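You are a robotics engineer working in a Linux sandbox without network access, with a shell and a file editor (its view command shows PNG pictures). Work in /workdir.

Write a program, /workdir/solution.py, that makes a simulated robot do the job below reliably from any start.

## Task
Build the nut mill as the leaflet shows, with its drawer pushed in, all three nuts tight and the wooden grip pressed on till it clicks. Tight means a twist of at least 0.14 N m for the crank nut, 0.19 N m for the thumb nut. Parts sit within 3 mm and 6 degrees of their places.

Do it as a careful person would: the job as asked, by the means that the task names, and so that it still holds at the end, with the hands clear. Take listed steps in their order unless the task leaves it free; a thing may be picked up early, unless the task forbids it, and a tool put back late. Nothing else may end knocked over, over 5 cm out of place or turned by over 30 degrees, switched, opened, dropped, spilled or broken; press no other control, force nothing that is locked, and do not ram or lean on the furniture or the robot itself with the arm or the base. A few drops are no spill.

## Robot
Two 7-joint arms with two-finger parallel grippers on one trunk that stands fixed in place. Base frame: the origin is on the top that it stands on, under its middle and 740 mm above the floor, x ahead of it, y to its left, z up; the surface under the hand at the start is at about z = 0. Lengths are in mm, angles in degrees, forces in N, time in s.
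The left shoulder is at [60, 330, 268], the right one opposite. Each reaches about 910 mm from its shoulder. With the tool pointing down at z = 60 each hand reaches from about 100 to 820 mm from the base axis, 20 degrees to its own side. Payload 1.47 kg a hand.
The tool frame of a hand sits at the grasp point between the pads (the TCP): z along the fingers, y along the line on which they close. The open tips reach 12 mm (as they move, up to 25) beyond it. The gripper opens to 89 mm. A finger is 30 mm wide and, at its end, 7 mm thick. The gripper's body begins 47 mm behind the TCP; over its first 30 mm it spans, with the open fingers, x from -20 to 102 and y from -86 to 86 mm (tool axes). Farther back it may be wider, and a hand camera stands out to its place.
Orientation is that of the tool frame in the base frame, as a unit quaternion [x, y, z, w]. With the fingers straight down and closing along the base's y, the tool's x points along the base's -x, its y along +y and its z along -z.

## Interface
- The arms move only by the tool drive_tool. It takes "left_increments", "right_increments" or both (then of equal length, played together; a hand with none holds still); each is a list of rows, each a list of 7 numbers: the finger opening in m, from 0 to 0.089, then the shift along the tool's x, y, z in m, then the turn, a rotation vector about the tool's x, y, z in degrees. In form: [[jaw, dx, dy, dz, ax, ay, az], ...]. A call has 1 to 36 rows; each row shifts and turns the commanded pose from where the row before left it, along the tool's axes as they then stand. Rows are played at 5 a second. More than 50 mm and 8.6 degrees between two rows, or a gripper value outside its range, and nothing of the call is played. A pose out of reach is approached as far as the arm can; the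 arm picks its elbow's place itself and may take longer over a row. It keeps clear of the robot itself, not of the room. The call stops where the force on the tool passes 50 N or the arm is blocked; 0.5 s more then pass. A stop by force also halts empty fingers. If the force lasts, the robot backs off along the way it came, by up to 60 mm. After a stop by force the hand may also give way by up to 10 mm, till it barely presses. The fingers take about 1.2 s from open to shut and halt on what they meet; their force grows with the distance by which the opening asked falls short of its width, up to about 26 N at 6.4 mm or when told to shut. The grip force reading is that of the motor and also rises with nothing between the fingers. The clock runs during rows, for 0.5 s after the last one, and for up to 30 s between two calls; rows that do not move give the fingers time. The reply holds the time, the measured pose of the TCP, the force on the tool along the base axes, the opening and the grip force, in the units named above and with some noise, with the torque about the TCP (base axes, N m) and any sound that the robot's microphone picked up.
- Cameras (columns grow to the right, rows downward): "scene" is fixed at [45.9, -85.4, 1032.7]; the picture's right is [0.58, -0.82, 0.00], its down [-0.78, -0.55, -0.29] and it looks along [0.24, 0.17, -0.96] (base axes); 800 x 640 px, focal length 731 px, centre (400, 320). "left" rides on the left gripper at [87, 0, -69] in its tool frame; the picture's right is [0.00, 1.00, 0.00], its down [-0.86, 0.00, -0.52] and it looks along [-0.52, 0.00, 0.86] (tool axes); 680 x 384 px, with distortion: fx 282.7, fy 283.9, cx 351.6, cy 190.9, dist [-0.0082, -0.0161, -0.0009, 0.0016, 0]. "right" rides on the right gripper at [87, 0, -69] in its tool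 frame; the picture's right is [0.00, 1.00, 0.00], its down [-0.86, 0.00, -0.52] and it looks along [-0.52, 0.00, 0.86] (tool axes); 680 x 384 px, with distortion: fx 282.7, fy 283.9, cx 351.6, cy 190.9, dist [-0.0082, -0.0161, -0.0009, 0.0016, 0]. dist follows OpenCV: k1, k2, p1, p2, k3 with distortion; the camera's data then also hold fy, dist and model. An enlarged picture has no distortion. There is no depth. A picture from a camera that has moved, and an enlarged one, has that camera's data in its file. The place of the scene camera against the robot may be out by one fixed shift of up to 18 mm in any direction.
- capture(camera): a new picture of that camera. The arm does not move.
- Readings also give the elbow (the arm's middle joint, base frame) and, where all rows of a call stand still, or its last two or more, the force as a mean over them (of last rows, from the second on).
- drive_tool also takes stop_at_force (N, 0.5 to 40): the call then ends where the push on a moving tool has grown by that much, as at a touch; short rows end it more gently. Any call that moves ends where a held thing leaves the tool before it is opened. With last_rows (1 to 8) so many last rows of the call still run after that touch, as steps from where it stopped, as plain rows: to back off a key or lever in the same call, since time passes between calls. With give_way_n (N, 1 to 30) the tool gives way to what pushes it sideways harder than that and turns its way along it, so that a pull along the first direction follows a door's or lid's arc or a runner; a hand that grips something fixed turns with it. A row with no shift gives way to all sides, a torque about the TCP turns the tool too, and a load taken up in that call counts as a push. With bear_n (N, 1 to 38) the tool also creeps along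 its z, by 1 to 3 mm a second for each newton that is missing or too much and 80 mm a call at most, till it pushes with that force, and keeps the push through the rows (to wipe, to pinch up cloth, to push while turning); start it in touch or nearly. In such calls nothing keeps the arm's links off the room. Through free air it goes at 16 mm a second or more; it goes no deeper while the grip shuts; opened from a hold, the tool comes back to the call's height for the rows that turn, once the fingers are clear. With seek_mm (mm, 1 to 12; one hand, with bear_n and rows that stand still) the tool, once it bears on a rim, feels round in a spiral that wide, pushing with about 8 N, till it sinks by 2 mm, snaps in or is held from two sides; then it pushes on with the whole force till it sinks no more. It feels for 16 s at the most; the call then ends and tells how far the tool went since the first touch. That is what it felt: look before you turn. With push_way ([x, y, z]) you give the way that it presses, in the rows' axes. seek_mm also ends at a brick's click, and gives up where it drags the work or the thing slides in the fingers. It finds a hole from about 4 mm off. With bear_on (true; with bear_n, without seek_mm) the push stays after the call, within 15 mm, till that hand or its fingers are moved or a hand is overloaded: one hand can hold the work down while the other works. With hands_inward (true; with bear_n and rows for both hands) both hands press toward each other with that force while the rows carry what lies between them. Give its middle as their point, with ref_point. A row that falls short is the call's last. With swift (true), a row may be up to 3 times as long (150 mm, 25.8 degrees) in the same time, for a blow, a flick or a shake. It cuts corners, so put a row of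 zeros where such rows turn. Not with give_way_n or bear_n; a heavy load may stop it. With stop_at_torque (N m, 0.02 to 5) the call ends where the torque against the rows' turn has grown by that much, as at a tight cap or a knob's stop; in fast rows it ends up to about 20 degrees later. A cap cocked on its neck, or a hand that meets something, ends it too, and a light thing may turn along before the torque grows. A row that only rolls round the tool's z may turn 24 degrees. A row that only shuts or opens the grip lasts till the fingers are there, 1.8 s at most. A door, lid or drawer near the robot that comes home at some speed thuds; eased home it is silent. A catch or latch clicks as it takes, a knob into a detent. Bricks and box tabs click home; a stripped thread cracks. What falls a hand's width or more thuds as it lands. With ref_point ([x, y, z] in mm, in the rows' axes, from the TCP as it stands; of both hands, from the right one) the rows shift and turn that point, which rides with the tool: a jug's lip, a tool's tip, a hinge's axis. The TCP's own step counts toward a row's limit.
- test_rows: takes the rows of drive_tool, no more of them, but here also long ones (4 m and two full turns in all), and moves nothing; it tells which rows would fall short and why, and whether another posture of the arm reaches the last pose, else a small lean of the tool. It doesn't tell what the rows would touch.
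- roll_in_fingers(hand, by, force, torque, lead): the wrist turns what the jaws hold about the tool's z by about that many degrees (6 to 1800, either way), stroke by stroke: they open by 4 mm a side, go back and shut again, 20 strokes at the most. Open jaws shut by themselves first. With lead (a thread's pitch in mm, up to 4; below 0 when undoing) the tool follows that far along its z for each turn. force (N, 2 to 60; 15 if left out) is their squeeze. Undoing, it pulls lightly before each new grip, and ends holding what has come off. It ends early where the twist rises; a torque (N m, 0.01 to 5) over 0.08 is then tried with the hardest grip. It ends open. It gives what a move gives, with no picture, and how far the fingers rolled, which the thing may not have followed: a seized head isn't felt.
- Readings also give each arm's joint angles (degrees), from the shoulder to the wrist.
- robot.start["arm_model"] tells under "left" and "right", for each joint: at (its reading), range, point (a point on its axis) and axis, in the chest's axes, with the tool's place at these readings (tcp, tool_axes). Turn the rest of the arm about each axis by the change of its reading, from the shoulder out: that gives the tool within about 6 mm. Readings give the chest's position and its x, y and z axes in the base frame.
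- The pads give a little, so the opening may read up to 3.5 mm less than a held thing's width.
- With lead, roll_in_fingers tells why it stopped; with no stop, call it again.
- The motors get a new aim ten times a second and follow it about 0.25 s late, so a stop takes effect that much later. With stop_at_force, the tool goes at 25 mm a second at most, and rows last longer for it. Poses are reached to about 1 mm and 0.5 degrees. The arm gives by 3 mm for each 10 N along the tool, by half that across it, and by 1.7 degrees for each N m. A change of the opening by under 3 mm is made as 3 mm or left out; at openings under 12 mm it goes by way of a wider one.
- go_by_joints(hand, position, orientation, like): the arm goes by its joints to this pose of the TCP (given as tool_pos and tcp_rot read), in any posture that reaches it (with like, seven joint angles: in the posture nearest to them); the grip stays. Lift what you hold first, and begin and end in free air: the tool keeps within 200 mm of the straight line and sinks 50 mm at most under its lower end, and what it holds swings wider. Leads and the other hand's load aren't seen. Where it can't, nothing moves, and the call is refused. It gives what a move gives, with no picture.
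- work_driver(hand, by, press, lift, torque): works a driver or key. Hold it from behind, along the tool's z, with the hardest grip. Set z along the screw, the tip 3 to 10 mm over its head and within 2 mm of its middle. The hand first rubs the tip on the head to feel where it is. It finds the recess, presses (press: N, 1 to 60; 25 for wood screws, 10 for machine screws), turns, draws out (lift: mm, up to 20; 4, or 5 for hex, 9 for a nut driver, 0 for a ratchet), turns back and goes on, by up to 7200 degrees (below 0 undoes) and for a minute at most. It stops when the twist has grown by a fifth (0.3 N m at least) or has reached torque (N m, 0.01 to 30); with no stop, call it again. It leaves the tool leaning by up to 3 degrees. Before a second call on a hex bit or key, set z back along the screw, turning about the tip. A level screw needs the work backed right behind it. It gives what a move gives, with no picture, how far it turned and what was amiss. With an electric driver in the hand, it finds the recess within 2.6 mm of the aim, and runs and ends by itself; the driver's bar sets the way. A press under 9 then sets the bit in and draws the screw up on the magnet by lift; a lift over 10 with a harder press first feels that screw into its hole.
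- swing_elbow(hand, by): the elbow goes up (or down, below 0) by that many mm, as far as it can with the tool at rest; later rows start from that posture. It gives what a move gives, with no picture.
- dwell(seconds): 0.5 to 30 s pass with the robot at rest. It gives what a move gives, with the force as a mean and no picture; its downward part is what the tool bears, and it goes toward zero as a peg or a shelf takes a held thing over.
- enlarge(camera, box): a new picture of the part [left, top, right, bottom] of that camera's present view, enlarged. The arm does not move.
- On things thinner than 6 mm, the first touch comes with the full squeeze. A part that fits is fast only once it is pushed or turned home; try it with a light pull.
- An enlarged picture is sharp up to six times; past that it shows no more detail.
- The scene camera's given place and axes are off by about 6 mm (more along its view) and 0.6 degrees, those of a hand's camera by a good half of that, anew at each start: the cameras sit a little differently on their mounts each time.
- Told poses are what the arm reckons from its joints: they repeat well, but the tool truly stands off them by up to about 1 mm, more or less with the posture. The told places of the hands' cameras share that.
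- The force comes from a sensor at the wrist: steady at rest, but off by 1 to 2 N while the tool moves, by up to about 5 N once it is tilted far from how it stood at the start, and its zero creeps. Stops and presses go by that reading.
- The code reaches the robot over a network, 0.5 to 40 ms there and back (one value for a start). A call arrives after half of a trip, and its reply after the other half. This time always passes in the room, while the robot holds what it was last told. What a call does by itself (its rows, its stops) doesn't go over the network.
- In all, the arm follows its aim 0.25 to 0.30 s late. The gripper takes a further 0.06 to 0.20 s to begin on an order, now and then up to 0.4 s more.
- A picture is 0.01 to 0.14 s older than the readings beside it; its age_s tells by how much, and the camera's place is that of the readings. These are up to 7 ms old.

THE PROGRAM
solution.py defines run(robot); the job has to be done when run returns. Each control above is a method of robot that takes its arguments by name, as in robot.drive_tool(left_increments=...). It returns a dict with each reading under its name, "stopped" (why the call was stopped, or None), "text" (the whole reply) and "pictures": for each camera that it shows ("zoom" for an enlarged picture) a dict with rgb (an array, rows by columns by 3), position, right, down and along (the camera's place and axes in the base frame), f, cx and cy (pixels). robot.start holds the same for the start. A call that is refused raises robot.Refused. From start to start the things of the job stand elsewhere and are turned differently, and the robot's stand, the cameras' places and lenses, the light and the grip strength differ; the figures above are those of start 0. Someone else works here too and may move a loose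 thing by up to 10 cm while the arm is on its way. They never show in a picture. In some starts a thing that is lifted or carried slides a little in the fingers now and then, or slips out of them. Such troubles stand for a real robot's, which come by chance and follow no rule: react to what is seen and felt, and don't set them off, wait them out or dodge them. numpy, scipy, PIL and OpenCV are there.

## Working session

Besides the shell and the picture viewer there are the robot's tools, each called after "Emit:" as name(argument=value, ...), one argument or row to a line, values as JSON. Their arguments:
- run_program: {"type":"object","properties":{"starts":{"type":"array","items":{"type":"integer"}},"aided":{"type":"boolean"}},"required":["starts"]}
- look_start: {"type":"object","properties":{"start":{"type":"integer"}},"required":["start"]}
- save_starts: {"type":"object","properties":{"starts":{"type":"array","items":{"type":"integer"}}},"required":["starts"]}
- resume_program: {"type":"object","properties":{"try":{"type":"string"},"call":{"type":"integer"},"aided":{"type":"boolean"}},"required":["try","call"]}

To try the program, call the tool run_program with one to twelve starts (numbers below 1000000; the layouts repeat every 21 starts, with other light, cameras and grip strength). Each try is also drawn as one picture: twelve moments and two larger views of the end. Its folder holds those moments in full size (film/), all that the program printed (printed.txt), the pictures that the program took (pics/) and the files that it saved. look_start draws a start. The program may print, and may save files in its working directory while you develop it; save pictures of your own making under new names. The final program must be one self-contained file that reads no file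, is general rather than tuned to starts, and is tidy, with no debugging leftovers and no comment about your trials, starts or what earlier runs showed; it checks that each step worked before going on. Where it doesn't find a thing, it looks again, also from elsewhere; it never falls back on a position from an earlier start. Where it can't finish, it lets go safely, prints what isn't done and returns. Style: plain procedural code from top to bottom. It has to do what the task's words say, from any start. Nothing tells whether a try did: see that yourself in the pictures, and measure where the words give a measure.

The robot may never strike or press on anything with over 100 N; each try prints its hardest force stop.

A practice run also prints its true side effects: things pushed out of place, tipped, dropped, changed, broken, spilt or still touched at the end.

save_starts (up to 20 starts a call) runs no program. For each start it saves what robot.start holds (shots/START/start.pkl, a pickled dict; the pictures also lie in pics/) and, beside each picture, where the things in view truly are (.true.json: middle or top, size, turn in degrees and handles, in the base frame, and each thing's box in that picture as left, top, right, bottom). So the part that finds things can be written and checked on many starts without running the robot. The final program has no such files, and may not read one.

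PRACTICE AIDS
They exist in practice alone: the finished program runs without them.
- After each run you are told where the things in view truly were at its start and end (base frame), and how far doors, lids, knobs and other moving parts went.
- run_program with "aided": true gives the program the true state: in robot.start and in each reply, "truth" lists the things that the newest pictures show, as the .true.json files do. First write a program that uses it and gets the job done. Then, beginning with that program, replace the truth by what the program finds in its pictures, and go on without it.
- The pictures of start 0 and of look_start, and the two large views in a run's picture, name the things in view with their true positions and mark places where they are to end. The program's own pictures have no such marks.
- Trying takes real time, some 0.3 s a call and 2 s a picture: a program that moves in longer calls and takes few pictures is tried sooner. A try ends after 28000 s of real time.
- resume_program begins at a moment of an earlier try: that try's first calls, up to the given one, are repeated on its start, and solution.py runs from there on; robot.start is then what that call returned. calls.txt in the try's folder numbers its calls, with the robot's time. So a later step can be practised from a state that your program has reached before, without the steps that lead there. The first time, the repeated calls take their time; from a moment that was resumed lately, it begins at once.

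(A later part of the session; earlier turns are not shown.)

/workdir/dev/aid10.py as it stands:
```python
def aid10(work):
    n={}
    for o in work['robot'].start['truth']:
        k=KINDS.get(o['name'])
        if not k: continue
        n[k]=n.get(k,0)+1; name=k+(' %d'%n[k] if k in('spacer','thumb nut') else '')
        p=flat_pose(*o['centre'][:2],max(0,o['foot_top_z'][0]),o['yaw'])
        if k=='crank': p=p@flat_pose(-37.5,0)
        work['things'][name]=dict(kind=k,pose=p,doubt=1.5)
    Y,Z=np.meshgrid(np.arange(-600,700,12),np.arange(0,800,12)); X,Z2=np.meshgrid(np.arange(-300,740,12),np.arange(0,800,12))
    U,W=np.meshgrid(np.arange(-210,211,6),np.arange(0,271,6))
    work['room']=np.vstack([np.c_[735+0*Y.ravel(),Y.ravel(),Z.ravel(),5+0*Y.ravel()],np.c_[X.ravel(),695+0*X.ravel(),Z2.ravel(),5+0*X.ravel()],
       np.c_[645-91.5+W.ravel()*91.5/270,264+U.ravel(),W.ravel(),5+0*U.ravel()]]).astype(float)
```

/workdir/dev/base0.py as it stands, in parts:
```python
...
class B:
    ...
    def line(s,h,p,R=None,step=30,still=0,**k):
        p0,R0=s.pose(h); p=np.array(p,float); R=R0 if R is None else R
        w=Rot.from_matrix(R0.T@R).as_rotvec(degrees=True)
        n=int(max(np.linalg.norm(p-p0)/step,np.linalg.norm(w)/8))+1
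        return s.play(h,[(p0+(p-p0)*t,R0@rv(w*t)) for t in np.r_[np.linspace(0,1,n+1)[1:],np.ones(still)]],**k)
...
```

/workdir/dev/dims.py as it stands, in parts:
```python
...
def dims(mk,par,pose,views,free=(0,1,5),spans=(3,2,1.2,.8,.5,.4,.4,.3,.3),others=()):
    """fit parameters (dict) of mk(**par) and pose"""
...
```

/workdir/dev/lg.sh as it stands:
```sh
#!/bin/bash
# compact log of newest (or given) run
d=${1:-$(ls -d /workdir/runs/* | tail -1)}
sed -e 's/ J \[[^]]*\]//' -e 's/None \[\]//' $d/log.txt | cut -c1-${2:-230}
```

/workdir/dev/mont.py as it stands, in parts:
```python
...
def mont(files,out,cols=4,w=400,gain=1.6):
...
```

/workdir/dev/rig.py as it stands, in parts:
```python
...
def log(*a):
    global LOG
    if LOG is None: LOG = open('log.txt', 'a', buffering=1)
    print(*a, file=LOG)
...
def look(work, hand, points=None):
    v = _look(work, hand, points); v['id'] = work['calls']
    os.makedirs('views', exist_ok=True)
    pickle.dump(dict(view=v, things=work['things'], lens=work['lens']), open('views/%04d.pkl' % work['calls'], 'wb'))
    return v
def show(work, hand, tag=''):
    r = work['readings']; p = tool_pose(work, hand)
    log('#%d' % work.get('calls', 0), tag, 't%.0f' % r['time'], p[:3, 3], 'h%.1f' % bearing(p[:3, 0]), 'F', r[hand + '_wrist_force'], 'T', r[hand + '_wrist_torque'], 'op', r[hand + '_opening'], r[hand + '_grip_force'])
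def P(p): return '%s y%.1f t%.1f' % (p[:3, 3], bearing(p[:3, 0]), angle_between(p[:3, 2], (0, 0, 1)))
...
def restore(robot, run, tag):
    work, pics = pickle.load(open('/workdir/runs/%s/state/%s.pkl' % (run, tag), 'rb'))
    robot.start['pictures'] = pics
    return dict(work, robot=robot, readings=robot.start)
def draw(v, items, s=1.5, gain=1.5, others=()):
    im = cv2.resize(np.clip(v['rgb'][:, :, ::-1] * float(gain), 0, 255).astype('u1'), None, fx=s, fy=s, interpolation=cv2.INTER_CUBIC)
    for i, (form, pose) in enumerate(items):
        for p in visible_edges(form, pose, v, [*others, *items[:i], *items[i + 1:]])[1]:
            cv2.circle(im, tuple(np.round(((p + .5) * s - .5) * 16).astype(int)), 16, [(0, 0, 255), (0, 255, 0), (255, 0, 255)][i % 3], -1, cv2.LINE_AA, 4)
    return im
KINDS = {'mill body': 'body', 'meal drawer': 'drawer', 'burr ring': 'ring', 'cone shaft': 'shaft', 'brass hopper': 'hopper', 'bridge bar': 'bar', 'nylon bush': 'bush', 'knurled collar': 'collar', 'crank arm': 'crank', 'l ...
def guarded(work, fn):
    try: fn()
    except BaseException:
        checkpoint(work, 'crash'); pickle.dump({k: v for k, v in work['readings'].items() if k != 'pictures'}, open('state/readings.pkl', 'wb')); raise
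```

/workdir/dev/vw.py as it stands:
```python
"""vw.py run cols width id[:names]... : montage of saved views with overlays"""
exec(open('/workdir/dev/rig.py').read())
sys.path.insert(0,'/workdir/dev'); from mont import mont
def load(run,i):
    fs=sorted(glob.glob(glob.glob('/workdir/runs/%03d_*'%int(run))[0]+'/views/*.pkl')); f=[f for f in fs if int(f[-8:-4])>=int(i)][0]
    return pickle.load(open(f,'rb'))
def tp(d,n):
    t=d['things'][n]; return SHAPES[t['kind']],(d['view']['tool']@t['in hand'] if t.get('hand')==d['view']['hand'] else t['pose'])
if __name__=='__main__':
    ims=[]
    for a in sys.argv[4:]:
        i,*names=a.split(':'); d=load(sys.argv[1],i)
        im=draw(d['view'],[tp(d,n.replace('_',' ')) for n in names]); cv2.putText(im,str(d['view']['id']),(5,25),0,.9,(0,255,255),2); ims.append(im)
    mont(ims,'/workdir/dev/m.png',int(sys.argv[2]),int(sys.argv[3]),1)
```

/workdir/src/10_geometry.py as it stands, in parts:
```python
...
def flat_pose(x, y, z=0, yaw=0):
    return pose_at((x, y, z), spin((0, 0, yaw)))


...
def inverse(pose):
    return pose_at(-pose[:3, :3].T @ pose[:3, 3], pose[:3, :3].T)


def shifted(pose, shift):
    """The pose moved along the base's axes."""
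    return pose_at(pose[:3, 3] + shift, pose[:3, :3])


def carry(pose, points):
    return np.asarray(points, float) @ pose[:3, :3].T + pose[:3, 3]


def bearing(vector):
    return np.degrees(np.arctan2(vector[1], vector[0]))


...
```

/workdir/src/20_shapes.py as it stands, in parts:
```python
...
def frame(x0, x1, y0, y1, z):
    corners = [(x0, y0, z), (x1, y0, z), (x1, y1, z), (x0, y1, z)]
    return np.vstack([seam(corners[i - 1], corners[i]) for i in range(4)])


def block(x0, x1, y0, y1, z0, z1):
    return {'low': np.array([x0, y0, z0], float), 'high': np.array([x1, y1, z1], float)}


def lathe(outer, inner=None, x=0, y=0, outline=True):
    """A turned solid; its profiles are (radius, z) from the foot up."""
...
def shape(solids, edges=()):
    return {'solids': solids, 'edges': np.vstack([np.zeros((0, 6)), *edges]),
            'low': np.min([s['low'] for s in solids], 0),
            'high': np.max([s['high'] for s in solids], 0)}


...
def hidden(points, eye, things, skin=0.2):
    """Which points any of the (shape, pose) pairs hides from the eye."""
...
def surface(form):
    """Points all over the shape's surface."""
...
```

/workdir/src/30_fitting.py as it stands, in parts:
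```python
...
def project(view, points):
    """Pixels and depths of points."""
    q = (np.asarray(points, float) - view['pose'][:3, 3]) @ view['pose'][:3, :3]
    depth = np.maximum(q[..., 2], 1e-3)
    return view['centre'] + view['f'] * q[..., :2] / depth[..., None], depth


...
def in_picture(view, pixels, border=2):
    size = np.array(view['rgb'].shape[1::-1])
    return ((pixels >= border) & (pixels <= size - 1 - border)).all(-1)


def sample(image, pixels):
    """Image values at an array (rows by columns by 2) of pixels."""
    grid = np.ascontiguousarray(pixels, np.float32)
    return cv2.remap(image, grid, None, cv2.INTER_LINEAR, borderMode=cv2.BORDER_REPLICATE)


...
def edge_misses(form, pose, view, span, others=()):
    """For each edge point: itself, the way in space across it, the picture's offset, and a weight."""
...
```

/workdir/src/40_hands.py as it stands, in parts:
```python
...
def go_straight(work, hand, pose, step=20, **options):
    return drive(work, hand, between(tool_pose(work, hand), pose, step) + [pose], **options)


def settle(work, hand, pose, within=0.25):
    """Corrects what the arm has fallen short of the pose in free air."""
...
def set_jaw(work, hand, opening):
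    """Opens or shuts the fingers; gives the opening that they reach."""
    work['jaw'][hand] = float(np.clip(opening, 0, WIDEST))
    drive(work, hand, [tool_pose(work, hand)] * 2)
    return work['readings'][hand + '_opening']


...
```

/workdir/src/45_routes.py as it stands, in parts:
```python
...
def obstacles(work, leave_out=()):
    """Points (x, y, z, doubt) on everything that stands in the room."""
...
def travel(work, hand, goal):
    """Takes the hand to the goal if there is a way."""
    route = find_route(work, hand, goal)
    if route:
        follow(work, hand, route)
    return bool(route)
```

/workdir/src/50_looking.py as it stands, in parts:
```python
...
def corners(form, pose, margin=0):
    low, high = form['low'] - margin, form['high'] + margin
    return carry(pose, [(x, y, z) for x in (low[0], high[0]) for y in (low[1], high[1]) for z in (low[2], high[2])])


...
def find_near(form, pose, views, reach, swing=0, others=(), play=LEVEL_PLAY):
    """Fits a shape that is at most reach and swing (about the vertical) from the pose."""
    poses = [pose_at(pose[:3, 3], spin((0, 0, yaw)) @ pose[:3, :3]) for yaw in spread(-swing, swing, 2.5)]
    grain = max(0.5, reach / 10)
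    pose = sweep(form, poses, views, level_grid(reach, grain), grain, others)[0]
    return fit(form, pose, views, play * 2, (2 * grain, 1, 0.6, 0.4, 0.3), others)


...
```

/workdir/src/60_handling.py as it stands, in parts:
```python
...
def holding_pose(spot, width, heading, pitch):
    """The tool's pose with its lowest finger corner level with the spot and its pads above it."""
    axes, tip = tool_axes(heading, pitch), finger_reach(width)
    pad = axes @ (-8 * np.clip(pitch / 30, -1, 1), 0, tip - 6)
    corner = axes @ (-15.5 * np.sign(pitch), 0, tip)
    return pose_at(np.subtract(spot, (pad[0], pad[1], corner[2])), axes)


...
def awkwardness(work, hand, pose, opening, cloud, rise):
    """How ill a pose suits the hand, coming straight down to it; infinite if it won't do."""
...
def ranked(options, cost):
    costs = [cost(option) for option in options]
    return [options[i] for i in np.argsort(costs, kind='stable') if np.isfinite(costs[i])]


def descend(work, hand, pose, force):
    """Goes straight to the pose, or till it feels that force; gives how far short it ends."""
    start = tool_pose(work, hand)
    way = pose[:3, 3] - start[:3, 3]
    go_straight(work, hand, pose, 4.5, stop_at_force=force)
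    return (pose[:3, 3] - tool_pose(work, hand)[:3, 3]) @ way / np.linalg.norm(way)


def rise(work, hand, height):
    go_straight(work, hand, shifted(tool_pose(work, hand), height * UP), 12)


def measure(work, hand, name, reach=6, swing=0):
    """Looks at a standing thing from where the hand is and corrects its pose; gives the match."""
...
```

View /workdir/dev/m.png

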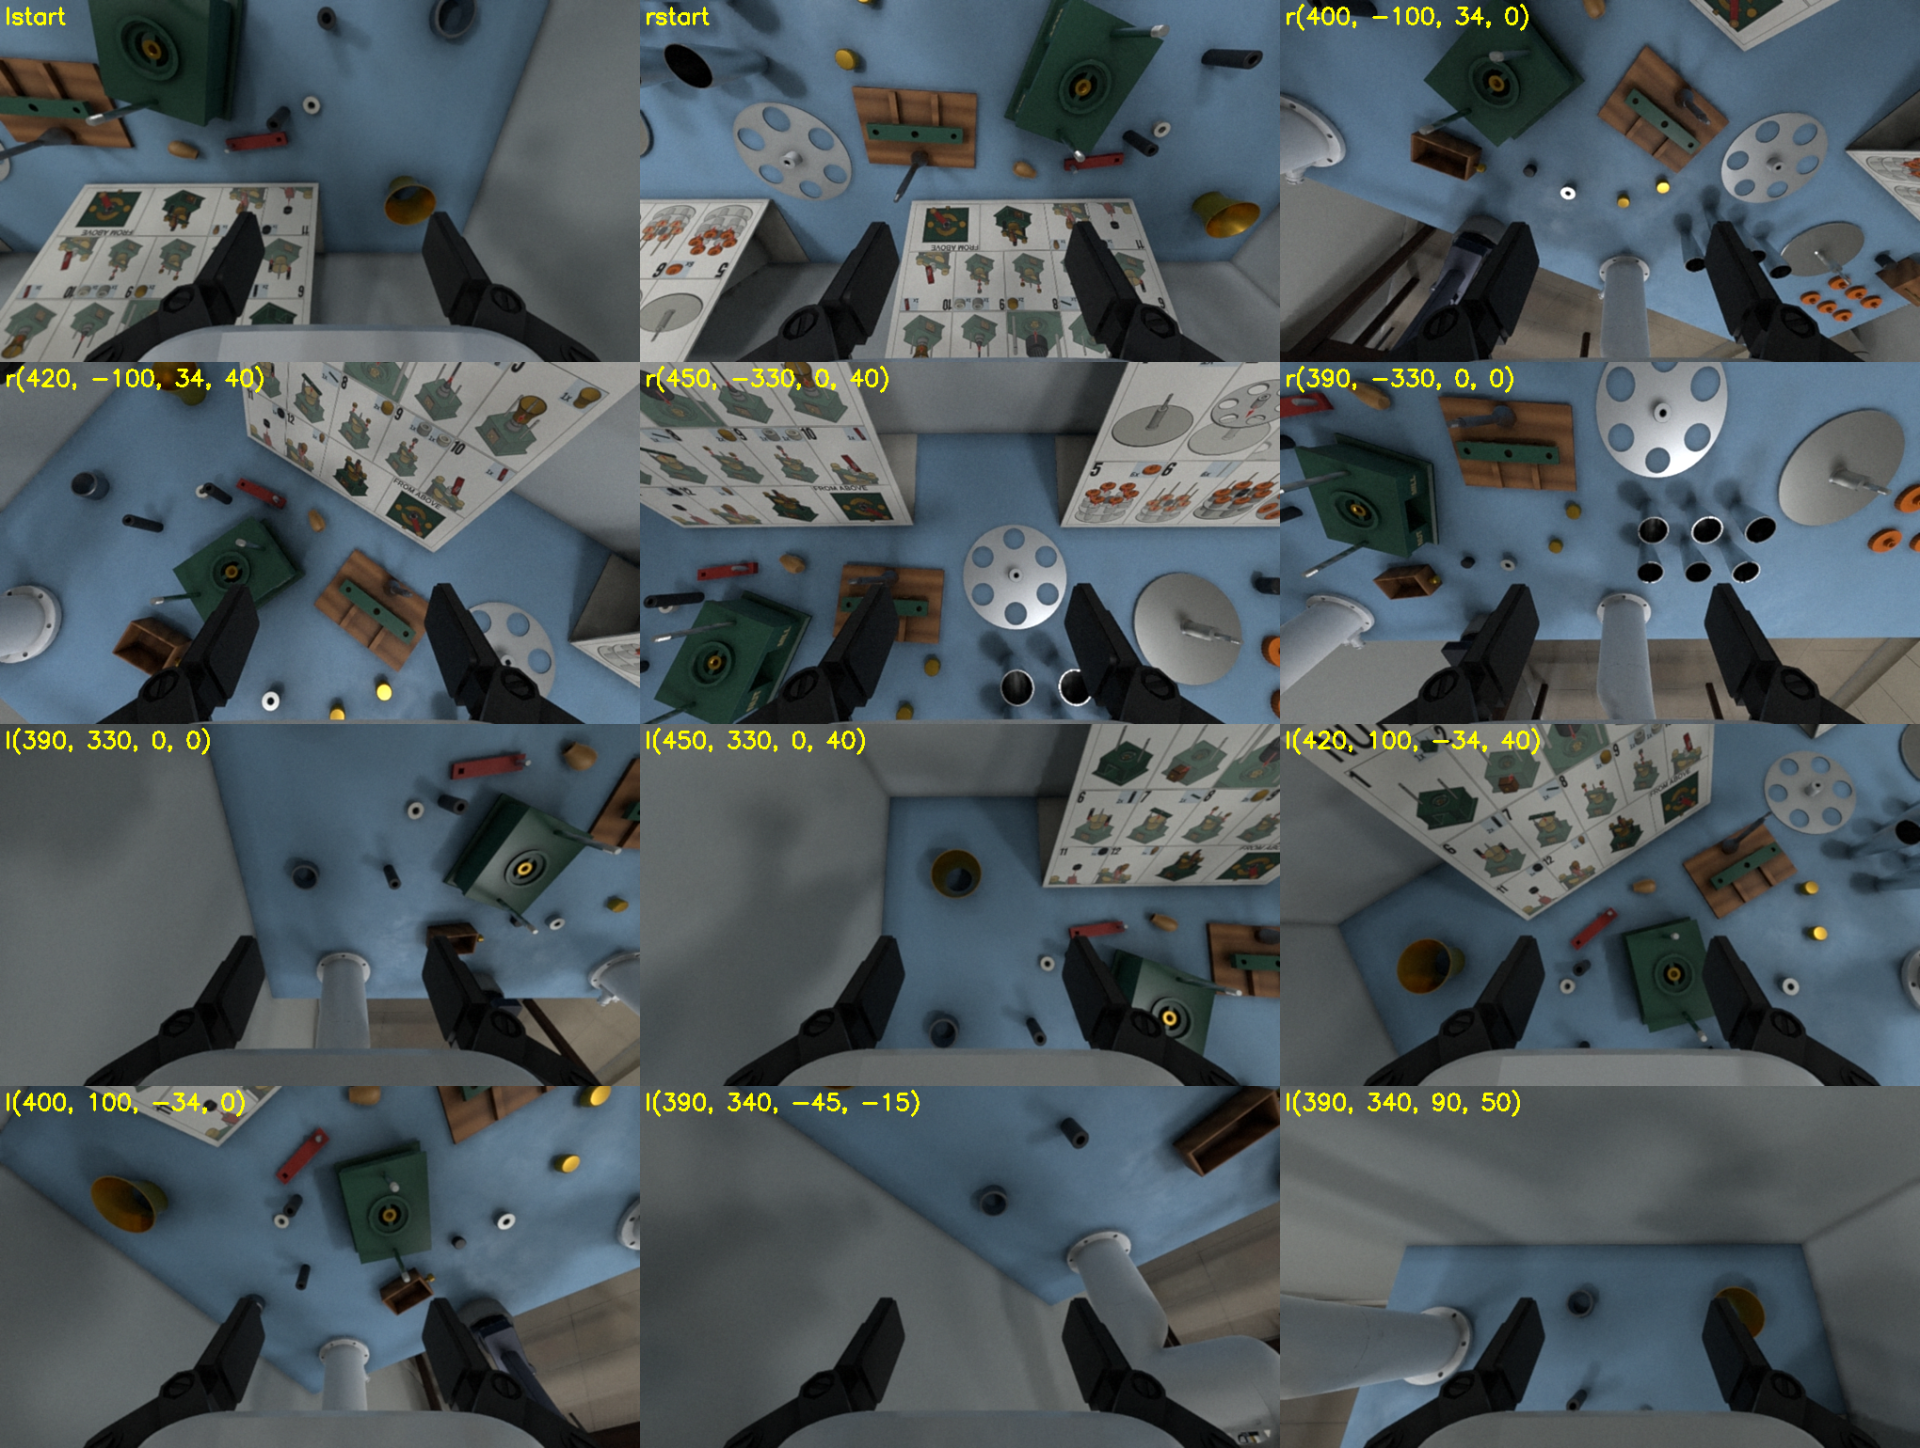

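```bash
cd /workdir; cat > dev/sv.py <<'E'
exec(open('/workdir/dev/rig.py').read())
import json
sys.path.insert(0,'/workdir/dev'); from mont import mont
def survey_data(s):
    d=pickle.load(open(f'/workdir/runs/027_start{s}/survey.pkl','rb')); T=list(d['truth'])
    for c in ('scene','left','right'): T+=json.load(open(f'/workdir/shots/{s}/pics/000_{c}.true.json'))['things']
    U={}
    for o in T: U.setdefault((o['name'],round(o['centre'][0]/10),round(o['centre'][1]/10)),o)
    d['truth']=[]
    for o in U.values():
        if not any(q['name']==o['name'] and np.linalg.norm(np.subtract(q['centre'],o['centre']))<15 for q in d['truth']): d['truth'].append(o)
    return d
def true_pose(o):
    k=KINDS[o['name']]; p=flat_pose(*o['centre'][:2],max(0,o['foot_top_z'][0]),o['yaw'])
    return p@flat_pose(-37.5,0) if k=='crank' else p
E
cat > /tmp/c.py <<'E'
exec(open('/workdir/dev/sv.py').read())
S={}
for s in (0,1,2,4,5,6,7,8,9):
    d=survey_data(s)
    for h in HANDS:
        vs=[v for v in d['views'] if v['hand']==h]
        px=np.vstack([v['rgb'][::4,::4].reshape(-1,3) for v in vs]).astype(float); b=px[(px[:,2]>1.25*px[:,0]+8)&(px[:,2]>px[:,1]*1.05)]; tab=np.median(b,0)
        g=px[(px[:,2]<1.25*px[:,0])&(px[:,1]>50)]
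        print(s,h,tab,np.log(tab/tab[1])[[0,2]],'grey',np.log(np.median(g,0)/np.median(g,0)[1])[[0,2]],end=' | ')
        light=tab/[.6,.82,1.04]
        for v in vs:
          for t in v['tiles']:
            im=np.log(cv2.GaussianBlur(t['rgb'].astype('f4'),(0,0),1.5)/light+.03).astype('f4')
            for o in d['truth']:
                k=KINDS.get(o['name'])
                if not k or k in('shaft',): continue
                f=SHAPES[k]; p=true_pose(o)
                pts=carry(p,surface(f)) if k!='grip' else np.array(o['centre'])+np.random.uniform(-4,4,(50,3))
                c=pts.mean(0); pts=c+(pts-c)*(.8 if k in('ring','hopper','bush','collar','drawer','board') else .5)
                pix,dep=project(t,pts)
                if in_picture(t,pix).all() and dep.mean()<480 and not hidden(pts,t['pose'][:3,3],t['screens'],-5).any():
                    q=sample(im,pix[None,::max(1,len(pix)//40)])[0]; S.setdefault(k,[]).append(np.c_[q[:,0]-q[:,1],q[:,2]-q[:,1],q[:,1]])
    print()
import matplotlib; matplotlib.use('Agg'); import matplotlib.pyplot as plt
E
python - <<'E'
s=open('/tmp/c.py').read().replace("import matplotlib; matplotlib.use('Agg'); import matplotlib.pyplot as plt","""
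ims=[]
for k,L in S.items():
    q=np.vstack(L); print(k,len(L),np.percentile(q,[15,50,85],axis=0).T.ravel())
    im=np.zeros((300,600,3),'u1')
    H=np.histogram2d(q[:,1],q[:,0],150,[[-2,1],[-1.2,1.8]])[0]; H2=np.histogram2d(q[:,2],q[:,1]-q[:,0],150,[[-3,1],[-2.5,1.5]])[0]
    im=cv2.resize(np.hstack([H/H.max(),H2/H2.max()])[::-1]**.4*255,(600,300),interpolation=0).astype('u1'); im=cv2.applyColorMap(im,cv2.COLORMAP_INFERNO)
    cv2.line(im,(120,0),(120,300),(90,90,90)); cv2.line(im,(0,100),(300,100),(90,90,90)); cv2.line(im,(487,0),(487,300),(90,90,90)); cv2.line(im,(300,75),(600,75),(90,90,90))
    cv2.putText(im,k,(5,25),0,.9,(255,255,255),2); ims.append(im)
mont(ims,'/workdir/dev/m.png',4,450,1)
""")
open('/tmp/c.py','w').write(s)
E
python /tmp/c.py
```

```text
0 left [58. 75. 93.] [-0.26  0.22] grey [-0.05  0.05] | 0 right [ 75.  97. 117.] [-0.26  0.19] grey [-0.02  0.01] | 
1 left [55. 72. 83.] [-0.27  0.14] grey [-0.05 -0.01] | 1 right [59. 78. 91.] [-0.28  0.15] grey [-0.03 -0.03] | 
2 left [47. 67. 82.] [-0.35  0.2 ] grey [-0.1   0.04] | 2 right [57. 80. 98.] [-0.34  0.2 ] grey [-0.06  0.03] | 
4 left [52. 66. 75.] [-0.24  0.13] grey [ 0.01 -0.04] | 4 right [ 71.  88. 100.] [-0.21  0.13] grey [ 0.06 -0.07] | 
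5 left [58. 76. 89.] [-0.27  0.16] grey [-0.05 -0.01] | 5 right [ 68.  89. 104.] [-0.27  0.16] grey [ 0.   -0.01] | 
6 left [56. 78. 97.] [-0.33  0.22] grey [-0.08  0.03] | 6 right [ 74.  98. 118.] [-0.28  0.19] grey [-0.04  0.01] | 
7 left [70. 90. 99.] [-0.25  0.1 ] grey [-0.02 -0.07] | 7 right [ 79. 101. 112.] [-0.25  0.1 ] grey [ 0.01 -0.07] | 
8 left [55. 71. 83.] [-0.26  0.16] grey [-0.06  0.  ] | 8 right [61. 79. 93.] [-0.26  0.16] grey [-0.01 -0.01] | 
9 left [ 68.  89. 104.] [-0.27  0.16] grey [-0.06  0.02] | 9 right [ 78.  96. 110.] [-0.21  0.14] grey [ 0.04 -0.05] | 
body 42 [-0.64 -0.54 -0.21 -0.18 -0.12 -0.02 -1.38 -0.93 -0.6 ]
bar 56 [-0.59 -0.51 -0.32 -0.15 -0.12 -0.06 -0.89 -0.71 -0.5 ]
collar 52 [-0.3  -0.13 -0.08  0.05  0.1   0.21 -0.66 -0.29  0.11]
spacer 112 [-0.31 -0.23 -0.12  0.1   0.18  0.23 -1.89 -1.57 -1.08]
thumb nut 129 [ 0.04  0.17  0.2  -1.18 -1.01 -0.72 -0.73 -0.53  0.19]
board 11 [-0.48  0.26  0.3  -0.35 -0.27 -0.11 -1.16 -0.77 -0.51]
drawer 19 [ 0.23  0.32  0.42 -0.43 -0.31 -0.19 -2.06 -1.36 -0.8 ]
hopper 38 [-0.17 -0.    0.39 -1.6  -0.8   0.03 -1.57 -1.16 -0.81]
crank 46 [ 0.35  0.83  0.98 -0.04  0.01  0.09 -1.47 -1.17 -0.48]
crank nut 58 [-0.31 -0.12 -0.08  0.09  0.13  0.23 -1.69 -1.33 -0.89]
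bush 56 [-0.23 -0.08 -0.05  0.02  0.04  0.17 -0.62 -0.09  0.2 ]
grip 60 [ 0.15  0.19  0.23 -0.41 -0.34 -0.24 -0.78 -0.53 -0.23]
ring 43 [-0.38 -0.29 -0.15  0.14  0.23  0.28 -1.47 -1.06 -0.71]
```

View /workdir/dev/m.png

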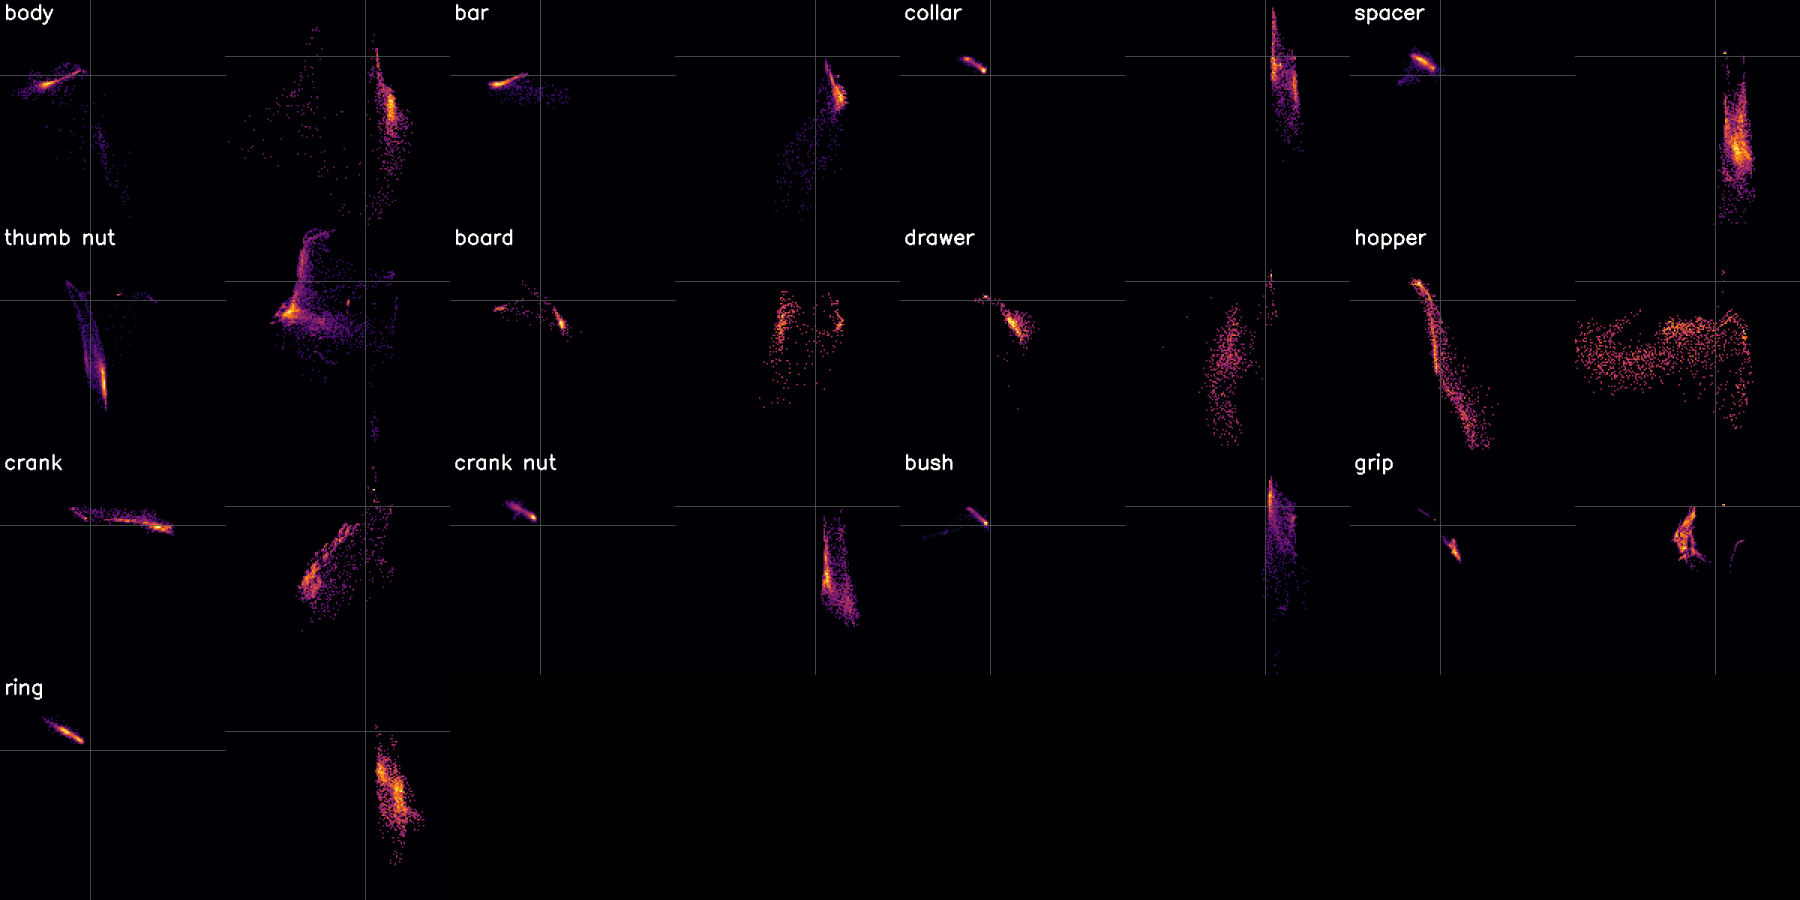

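```bash
cd /workdir; cat > solution.py <<'E'
exec(open('/workdir/dev/rig.py').read()); exec(open('/workdir/dev/exp.py').read())
def run(robot):
    work=restore(robot,'014_start10','cleared'); L='left'; T=work['things']
    log({n:t['pose'][:2,3].round().tolist() for n,t in T.items()})
    def drag(side,vec):
        b=T['body']['pose']; post=carry(b,(side*58,0,80)); cloud=obstacles(work)
        gs=[holding_pose(post,8,bearing(vec)+a,0) for a in (90,-90)]
        g=ranked(gs,lambda g:awkwardness(work,L,g,20,cloud,80))[0]
        work['jaw'][L]=20; assert travel(work,L,shifted(g,80*UP))
        measure(work,L,'body',6,5); b=T['body']['pose']; g=shifted(g,carry(b,(side*58,0,80))-post)
        settle(work,L,shifted(g,70*UP),.5); log('short',descend(work,L,g,5)); set_jaw(work,L,0); show(work,L,'gripped')
        for k in (1,2):
            log(go_straight(work,L,shifted(g,np.r_[vec,0]*k/2),5)); show(work,L,'dragged')
        set_jaw(work,L,20); show(work,L,'open'); rise(work,L,80)
        r=carry(b,(side*58,0,0))[:2]-b[:2,3]
        T['body']['pose']=shifted(b,np.r_[vec,0]*.75)
        v=look(work,L,corners(SHAPES['body'],T['body']['pose'],30))
        p,m=find_near(SHAPES['body'],T['body']['pose'],[v],25,30); T['body']['pose']=p
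        log('DRAG',side,vec,'from',P(b),'to',P(p),m,'post moved',carry(p,(side*58,0,0))-carry(b,(side*58,0,0)))
    def go():
        drag(1,np.array([50,10.]))
        drag(-1,np.array([-70,0.]))
        drag(-1,np.array([-40,60.]))
        drag(1,np.array([-20,60.]))
    guarded(work,go)
E
```

```text
(no output)
```

Emit:
resume_program(
  try="014_start10",
  call=42,
  aided=true,
)

```text
start 10: the program ran to its end; ended at 144 s after 56 calls; force stops 0; side effects: none; picture: runs/028_start10/film.png
truly, at the start (base frame, mm): mill body middle [451.0, 245.0, 73.0], turned -82.0 degrees; meal drawer middle [136.0, 474.0, 19.0], turned 9.0 degrees; burr ring middle [453.0, 432.0, 12.0], turned 79.0 degrees; cone shaft middle [428.0, 26.0, 73.0], turned -102.0 degrees; brass hopper middle [326.0, 568.0, 26.0], turned 12.0 degrees; bridge bar middle [384.0, 36.0, 23.0], turned -102.0 degrees; nylon bush middle [166.0, 93.0, 5.0], turned 10.0 degrees; knurled collar middle [261.0, 258.0, 8.0], turned 97.0 degrees; crank arm middle [216.0, 25.0, 16.0], turned 142.0 degrees; long spacer middle [345.0, 222.0, 30.0], turned 20.0 degrees; long spacer middle [314.0, 343.0, 30.0], turned -157.0 degrees; wooden grip middle [224.0, 115.0, 12.0], turned 100.0 degrees; crank nut middle [270.0, 165.0, 9.0], turned 154.0 degrees; thumb nut middle [145.0, 174.0, 9.0], turned 145.0 degrees; thumb nut middle [238.0, 358.0, 9.0], turned 164.0 degrees; parts board middle [387.0, 35.0, 9.0], turned -102.0 degrees
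truly, at the end (base frame, mm): mill body middle [353.0, 369.0, 73.0], turned -43.0 degrees; meal drawer middle [136.0, 474.0, 19.0], turned 9.0 degrees; burr ring middle [453.0, 432.0, 12.0], turned 79.0 degrees; cone shaft middle [428.0, 26.0, 73.0], turned -102.0 degrees; brass hopper middle [326.0, 568.0, 26.0], turned 12.0 degrees; bridge bar middle [384.0, 36.0, 23.0], turned -102.0 degrees; nylon bush middle [166.0, 93.0, 5.0], turned 10.0 degrees; knurled collar middle [261.0, 258.0, 8.0], turned 97.0 degrees; crank arm middle [216.0, 25.0, 16.0], turned 142.0 degrees; long spacer middle [330.0, 476.0, 30.0], turned 11.0 degrees; long spacer middle [262.0, 403.0, 30.0], turned -133.0 degrees; wooden grip middle [224.0, 115.0, 12.0], turned 100.0 degrees; crank nut middle [270.0, 165.0, 9.0], turned 154.0 degrees; thumb nut middle [145.0, 174.0, 9.0], turned 145.0 degrees; thumb nut middle [238.0, 358.0, 9.0], turned 164.0 degrees; leaflet middle [658.0, 267.0, 135.0], turned -90.0 degrees
```

```bash
cd /workdir; dev/lg.sh "" 420
```

```text
{'body': [451.0, 246.0], 'drawer': [136.0, 474.0], 'ring': [453.0, 432.0], 'shaft': [428.0, 26.0], 'hopper': [326.0, 568.0], 'bar': [384.0, 36.0], 'bush': [166.0, 93.0], 'collar': [261.0, 258.0], 'crank': [246.0, 2.0], 'spacer 1': [361.0, 441.0], 'spacer 2': [314.0, 343.0], 'grip': [224.0, 115.0], 'crank nut': [270.0, 165.0], 'thumb nut 1': [145.0, 174.0], 'thumb nut 2': [238.0, 358.0], 'board': [387.0, 35.0]}
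   measure body [451.1 245.2  -0. ] y-82.8 t0.0 moved [ 0.27 -0.37 -0.  ] match 0.23
short -0.42343950900127925
#48 gripped t68 [458.7 187.6 104.5] h-79.0 F [0.7, 0.5, 0.3] T [-0.06, 0.03, 0.02] op 7.7 28.1
None
#49 dragged t70 [479.9 188.6 103.6] h-79.1 F [-5.7, -7.7, 0.6] T [-0.12, 0.13, -0.01] op 7.7 27.8
None
#50 dragged t72 [501.6 196.1 105.2] h-79.1 F [-22.1, -7.9, 8.3] T [-0.3, 0.57, -0.01] op 7.7 28.1
#51 open t74 [498.3 194.6 103.1] h-79.5 F [0.4, 0.5, 0.1] T [-0.08, 0.06, 0.0] op 20.5 0.1
DRAG 1 [50. 10.] from [450.83 245.57   0.  ] y-82.4 t0.0 to [475.   247.56  -0.  ] y-66.7 t0.0 0.2172736998017628 post moved [39.46  6.21  0.  ]
   measure body [474.77 247.87  -0.  ] y-66.6 t0.0 moved [-0.23  0.31 -0.  ] match 0.36
short 0.08289447290721447
#63 gripped t89 [451.5 301.5 104.6] h-89.7 F [-2.3, 0.3, 1.2] T [-0.04, 0.07, 0.02] op 7.7 28.5
None
#64 dragged t91 [420.6 300.5 105.2] h-90.0 F [9.0, 0.0, 0.4] T [-0.1, -0.01, 0.01] op 7.7 28.3
None
#65 dragged t94 [382.3 301.5 105.9] h-89.9 F [9.0, 0.4, 0.3] T [-0.07, -0.01, 0.05] op 7.7 28.2
#66 open t96 [382.4 301.4 105.9] h-89.9 F [0.4, 0.4, 0.9] T [-0.05, 0.05, 0.01] op 20.5 0.2
DRAG -1 [-70.   0.] from [474.77 247.87  -0.  ] y-66.6 t0.0 to [426.7  263.07  -0.  ] y-40.1 t0.0 0.3599812674487003 post moved [-69.41  -0.67  -0.  ]
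   measure body [426.59 263.38  -0.  ] y-40.1 t0.0 moved [-0.11  0.31 -0.  ] match 0.37
short 0.6808448999561619
#78 gripped t114 [382.7 300.5 105.7] h33.8 F [0.4, 0.3, 0.7] T [-0.08, -0.02, 0.01] op 7.7 27.7
None
#79 dragged t116 [364.2 327.9 105.5] h33.4 F [3.9, -9.2, 0.9] T [-0.16, -0.07, -0.06] op 7.7 28.2
None
#80 dragged t118 [343.4 361.1 105.3] h33.8 F [7.0, -9.9, 0.7] T [-0.22, -0.03, -0.01] op 7.7 27.7
#81 open t120 [343.5 361.  105.3] h33.8 F [0.5, 0.2, 0.6] T [-0.03, 0.06, 0.01] op 19.5 0.0
DRAG -1 [-40.  60.] from [426.59 263.38  -0.  ] y-40.1 t0.0 to [378.93 315.47  -0.  ] y-51.7 t0.0 0.32128493959587906 post moved [-39.2   60.29   0.  ]
   measure body [378.93 314.93  -0.  ] y-51.5 t0.0 moved [-0.   -0.54 -0.  ] match 0.31
short -1.0168994232242328
#93 gripped t136 [414.8 269.6 105.1] h18.1 F [-0.5, 2.7, 0.5] T [0.0, 0.06, 0.04] op 7.7 28.3
None
#94 dragged t138 [407.9 295.3 104.7] h18.3 F [6.5, -7.4, 0.3] T [-0.09, -0.1, 0.04] op 7.7 28.1
None
#95 dragged t140 [394.5 329.4 105. ] h18.4 F [6.9, -8.3, 0.3] T [-0.18, -0.07, 0.0] op 7.7 28.0
#96 open t142 [394.5 329.3 104.9] h18.4 F [0.5, 0.5, 0.5] T [-0.07, 0.07, 0.01] op 19.5 0.1
DRAG 1 [-20.  60.] from [378.93 314.93  -0.  ] y-51.5 t0.0 to [352.47 368.7   -0.  ] y-43.4 t0.0 0.2993156172924741 post moved [-20.39  59.34  -0.  ]
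```

```bash
cd /workdir
ls runs/013_start10/views runs/028_start10/views | tr '\n' ' '; cat dev/dims.py; cat > /tmp/b.py <<'E'
exec(open('/workdir/dev/vw.py').read().split("if __name__")[0])
ims=[]
for run,i in ((28,56),(28,71),(28,86),(28,83)):
    d=load(run,i); v=d['view']; p=d['things']['body']['pose']
    p,m=find_near(SHAPES['body'],p,[v],25 if i==83 else 2,30 if i==83 else 0); print(m)
    ims.append(draw(v,[(SHAPES['body'],p)],gain=2.3))
mont(ims,'/workdir/dev/m.png',2,1000,1)
E
python /tmp/b.py
```

```text
runs/013_start10/views: 0006.pkl 0009.pkl 0012.pkl 0015.pkl 0018.pkl  runs/028_start10/views: 0045.pkl 0053.pkl 0056.pkl 0068.pkl 0071.pkl 0083.pkl 0086.pkl 0098.pkl from m2 import *
def dims(mk,par,pose,views,free=(0,1,5),spans=(3,2,1.2,.8,.5,.4,.4,.3,.3),others=()):
    """fit parameters (dict) of mk(**par) and pose"""
    keys=list(par); x=np.array([par[k] for k in keys],float)
    for span in spans:
        f=mk(**dict(zip(keys,x))); A=[];B=[];W=[]
        fs=[mk(**dict(zip(keys,x+1e-3*e))) for e in np.eye(len(x))]
        for v in views:
            eye=carry(inverse(pose),v['pose'][:3,3]); al=lambda g:carry(pose,np.vstack([g['edges'],*outlines(g,eye)])[:,:3])
            P=al(f); pts,ways,off,w=edge_misses(f,pose,v,span,others)
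            if not len(pts): continue
            idx=np.linalg.norm(pts[:,None]-P[None],axis=2).argmin(1)
            D=[((al(g)[idx]-P[idx])*ways).sum(1)/1e-3 if len(al(g))==len(P) else np.zeros(len(idx)) for g in fs]
            A.append(np.c_[ways,np.radians(np.cross(pts-pose[:3,3],ways)),np.array(D).T]);B.append(off);W.append(w)
        A,B,W=map(np.concatenate,(A,B,W)); play=np.r_[[2 if i in free else 1e-4 for i in range(6)],np.ones(len(x))*1.5]
        st,miss=robust_step(A,B,W,span,play,np.zeros(len(play))); x+=st[6:]; pose=pose_at(pose[:3,3]+st[:3],spin(st[3:6])@pose[:3,:3])
    print({k:round(float(a),2) for k,a in zip(keys,x)},pose[:3,3],'%.2f'%bearing(pose[:3,0]),'match %.2f'%np.mean(W*np.exp(-(miss/.3)**2)))
    return mk(**dict(zip(keys,x))),pose
0.36083917120013803
0.368122330517646
0.31160735280841684
0.32128493959587906
```

View /workdir/dev/m.png

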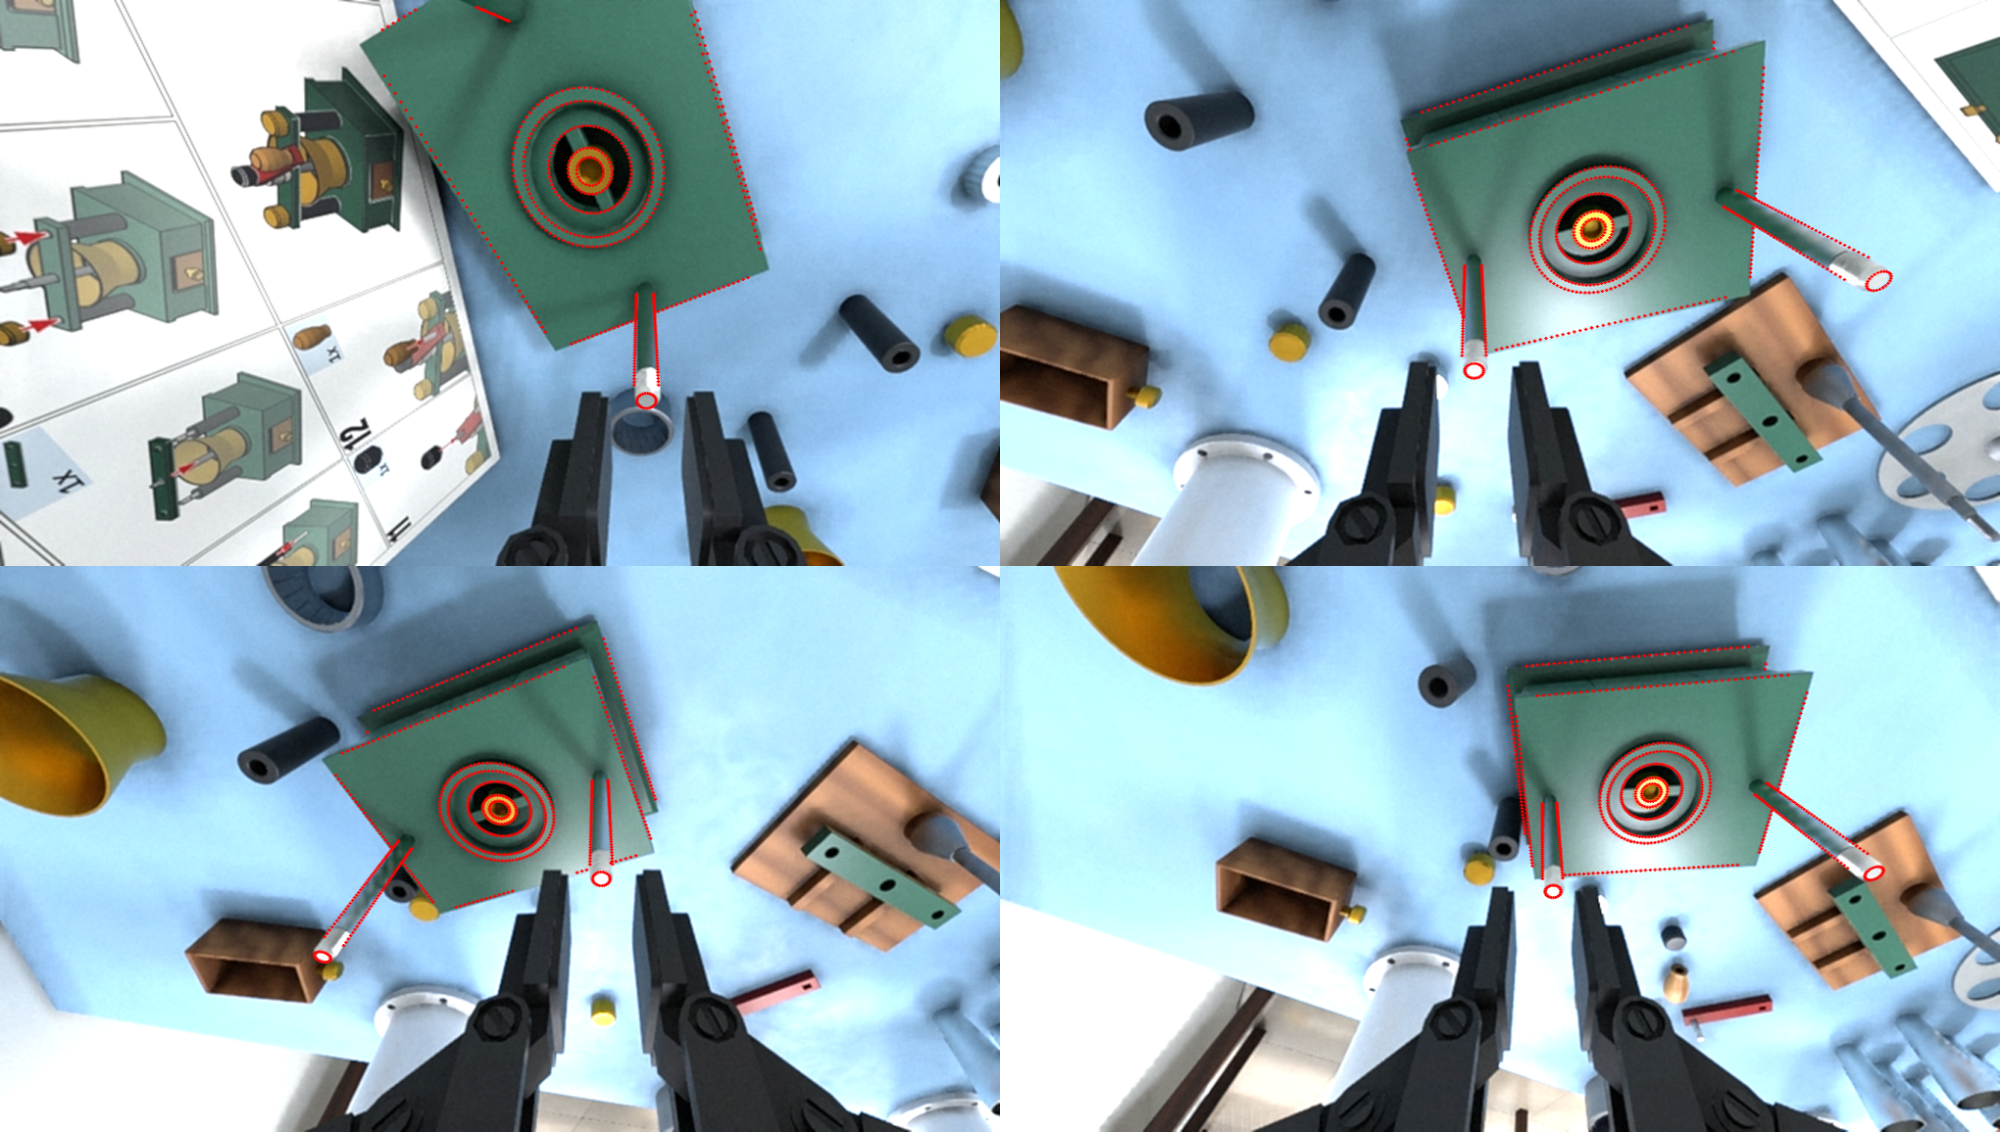

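```bash
cd /workdir; python - <<'E'
s=open('dev/dims.py').read().replace('from m2 import *\n',''); open('dev/dims.py','w').write(s)
E
cat > /tmp/b.py <<'E'
exec(open('/workdir/dev/vw.py').read().split("if __name__")[0]); exec(open('/workdir/dev/dims.py').read())
work=pickle.load(open('/workdir/runs/013_start10/state/cal.pkl','rb'))[0]
vs=[load(13,i)['view'] for i in (6,9,12,15,18)]
for v in vs: v['pose']=v['stand']@work['lens']['left']
def mk(px,py,pz,bx,by,bz,r1,r2,rz,r3,r4,r5,z3,X,Z,rt):
    solids = [block(-bx, bx, -by, by, 0, bz), block(-76, 76, -61, 61, bz, 9), block(-px, px, -py, py, 52, pz),
              block(-70, -29, -54, 54, 9, 52), block(29, 70, -54, 54, 9, 52), block(-30, 30, 34, 54, 9, 52),
              lathe([(r1, 62), (r1, rz)], [(r2, 62), (r2, rz)], outline=False)]
    edges = [frame(-bx, bx, -by, by, bz), frame(-px, px, -py, py, pz), rim(r1, rz), rim(r2, rz),rim(r3, z3), rim(r4, z3), rim(r5, z3)]
    for x in (-X, X):
        solids.append(lathe([(4, 62), (4, Z-1.2), (rt, Z)], x=x)); edges.append(rim(rt, Z, x))
    return shape(solids, edges)
par=dict(px=72,py=57,pz=64,bx=80,by=65,bz=6,r1=30,r2=25.7,rz=69.8,r3=9,r4=5.5,r5=17,z3=63.9,X=58,Z=146,rt=3)
f,p=dims(mk,par,work['things']['body']['pose'],vs,spans=(1.5,1.2,1,.8,.8,.6,.6,.5,.5))
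for v in vs:
    pts,ways,off,w=edge_misses(f,p,v,.8); q=carry(inverse(p),pts); r=np.hypot(q[:,0],q[:,1])
    G={'plinth':q[:,2]<10,'plate':(r>50)&(abs(q[:,2]-63)<2),'rim1':(abs(r-30)<1),'rim2':abs(r-25.7)<1.2,'r17':abs(r-17)<1.5,'r9':abs(r-9)<1,'r5':r<7,'post':(q[:,2]>72)&(q[:,2]<144),'tip':q[:,2]>144}
    print('%.2f mm/px'%(np.median(project(v,pts)[1])/v['f']),' '.join('%s w%.2f d%.2f'%(k,w[g].mean(),np.median(abs(off[g]))) for k,g in G.items() if g.any()))
E
python /tmp/b.py
```

```text
{'px': 71.74, 'py': 56.77, 'pz': 62.93, 'bx': 80.01, 'by': 65.36, 'bz': 5.92, 'r1': 29.95, 'r2': 25.61, 'rz': 69.5, 'r3': 9.36, 'r4': 5.29, 'r5': 16.63, 'z3': 63.36, 'X': 57.87, 'Z': 145.76, 'rt': 2.95} [450.8  245.53  -0.  ] -82.40 match 0.46
0.62 mm/px plinth w0.93 d0.30 plate w0.86 d0.12 rim1 w0.84 d0.10 rim2 w0.77 d0.18 r17 w0.85 d0.36 r9 w0.99 d0.18 r5 w0.96 d0.20 post w0.82 d0.39 tip w0.69 d0.75
0.76 mm/px plinth w0.79 d1.01 plate w0.80 d0.15 rim1 w0.66 d0.16 rim2 w0.85 d0.18 r17 w0.89 d0.37 r9 w0.99 d0.18 r5 w0.98 d0.22 post w0.76 d0.57 tip w0.87 d0.19
0.58 mm/px plate w0.92 d0.17 rim1 w0.83 d0.11 rim2 w0.74 d0.20 r17 w0.82 d0.27 r9 w0.99 d0.16 r5 w0.93 d0.33 post w0.75 d0.44 tip w0.69 d0.07
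0.67 mm/px plinth w0.95 d0.04 plate w0.76 d0.32 rim1 w0.85 d0.10 rim2 w0.78 d0.23 r17 w0.82 d0.24 r9 w0.98 d0.15 r5 w0.85 d0.30 post w0.75 d0.30 tip w0.73 d0.78
0.72 mm/px plinth w0.81 d0.22 plate w0.86 d0.19 rim1 w0.81 d0.13 rim2 w0.80 d0.18 r17 w0.83 d0.16 r9 w0.98 d0.23 r5 w0.81 d0.23 post w0.61 d0.38 tip w0.51 d0.48
```

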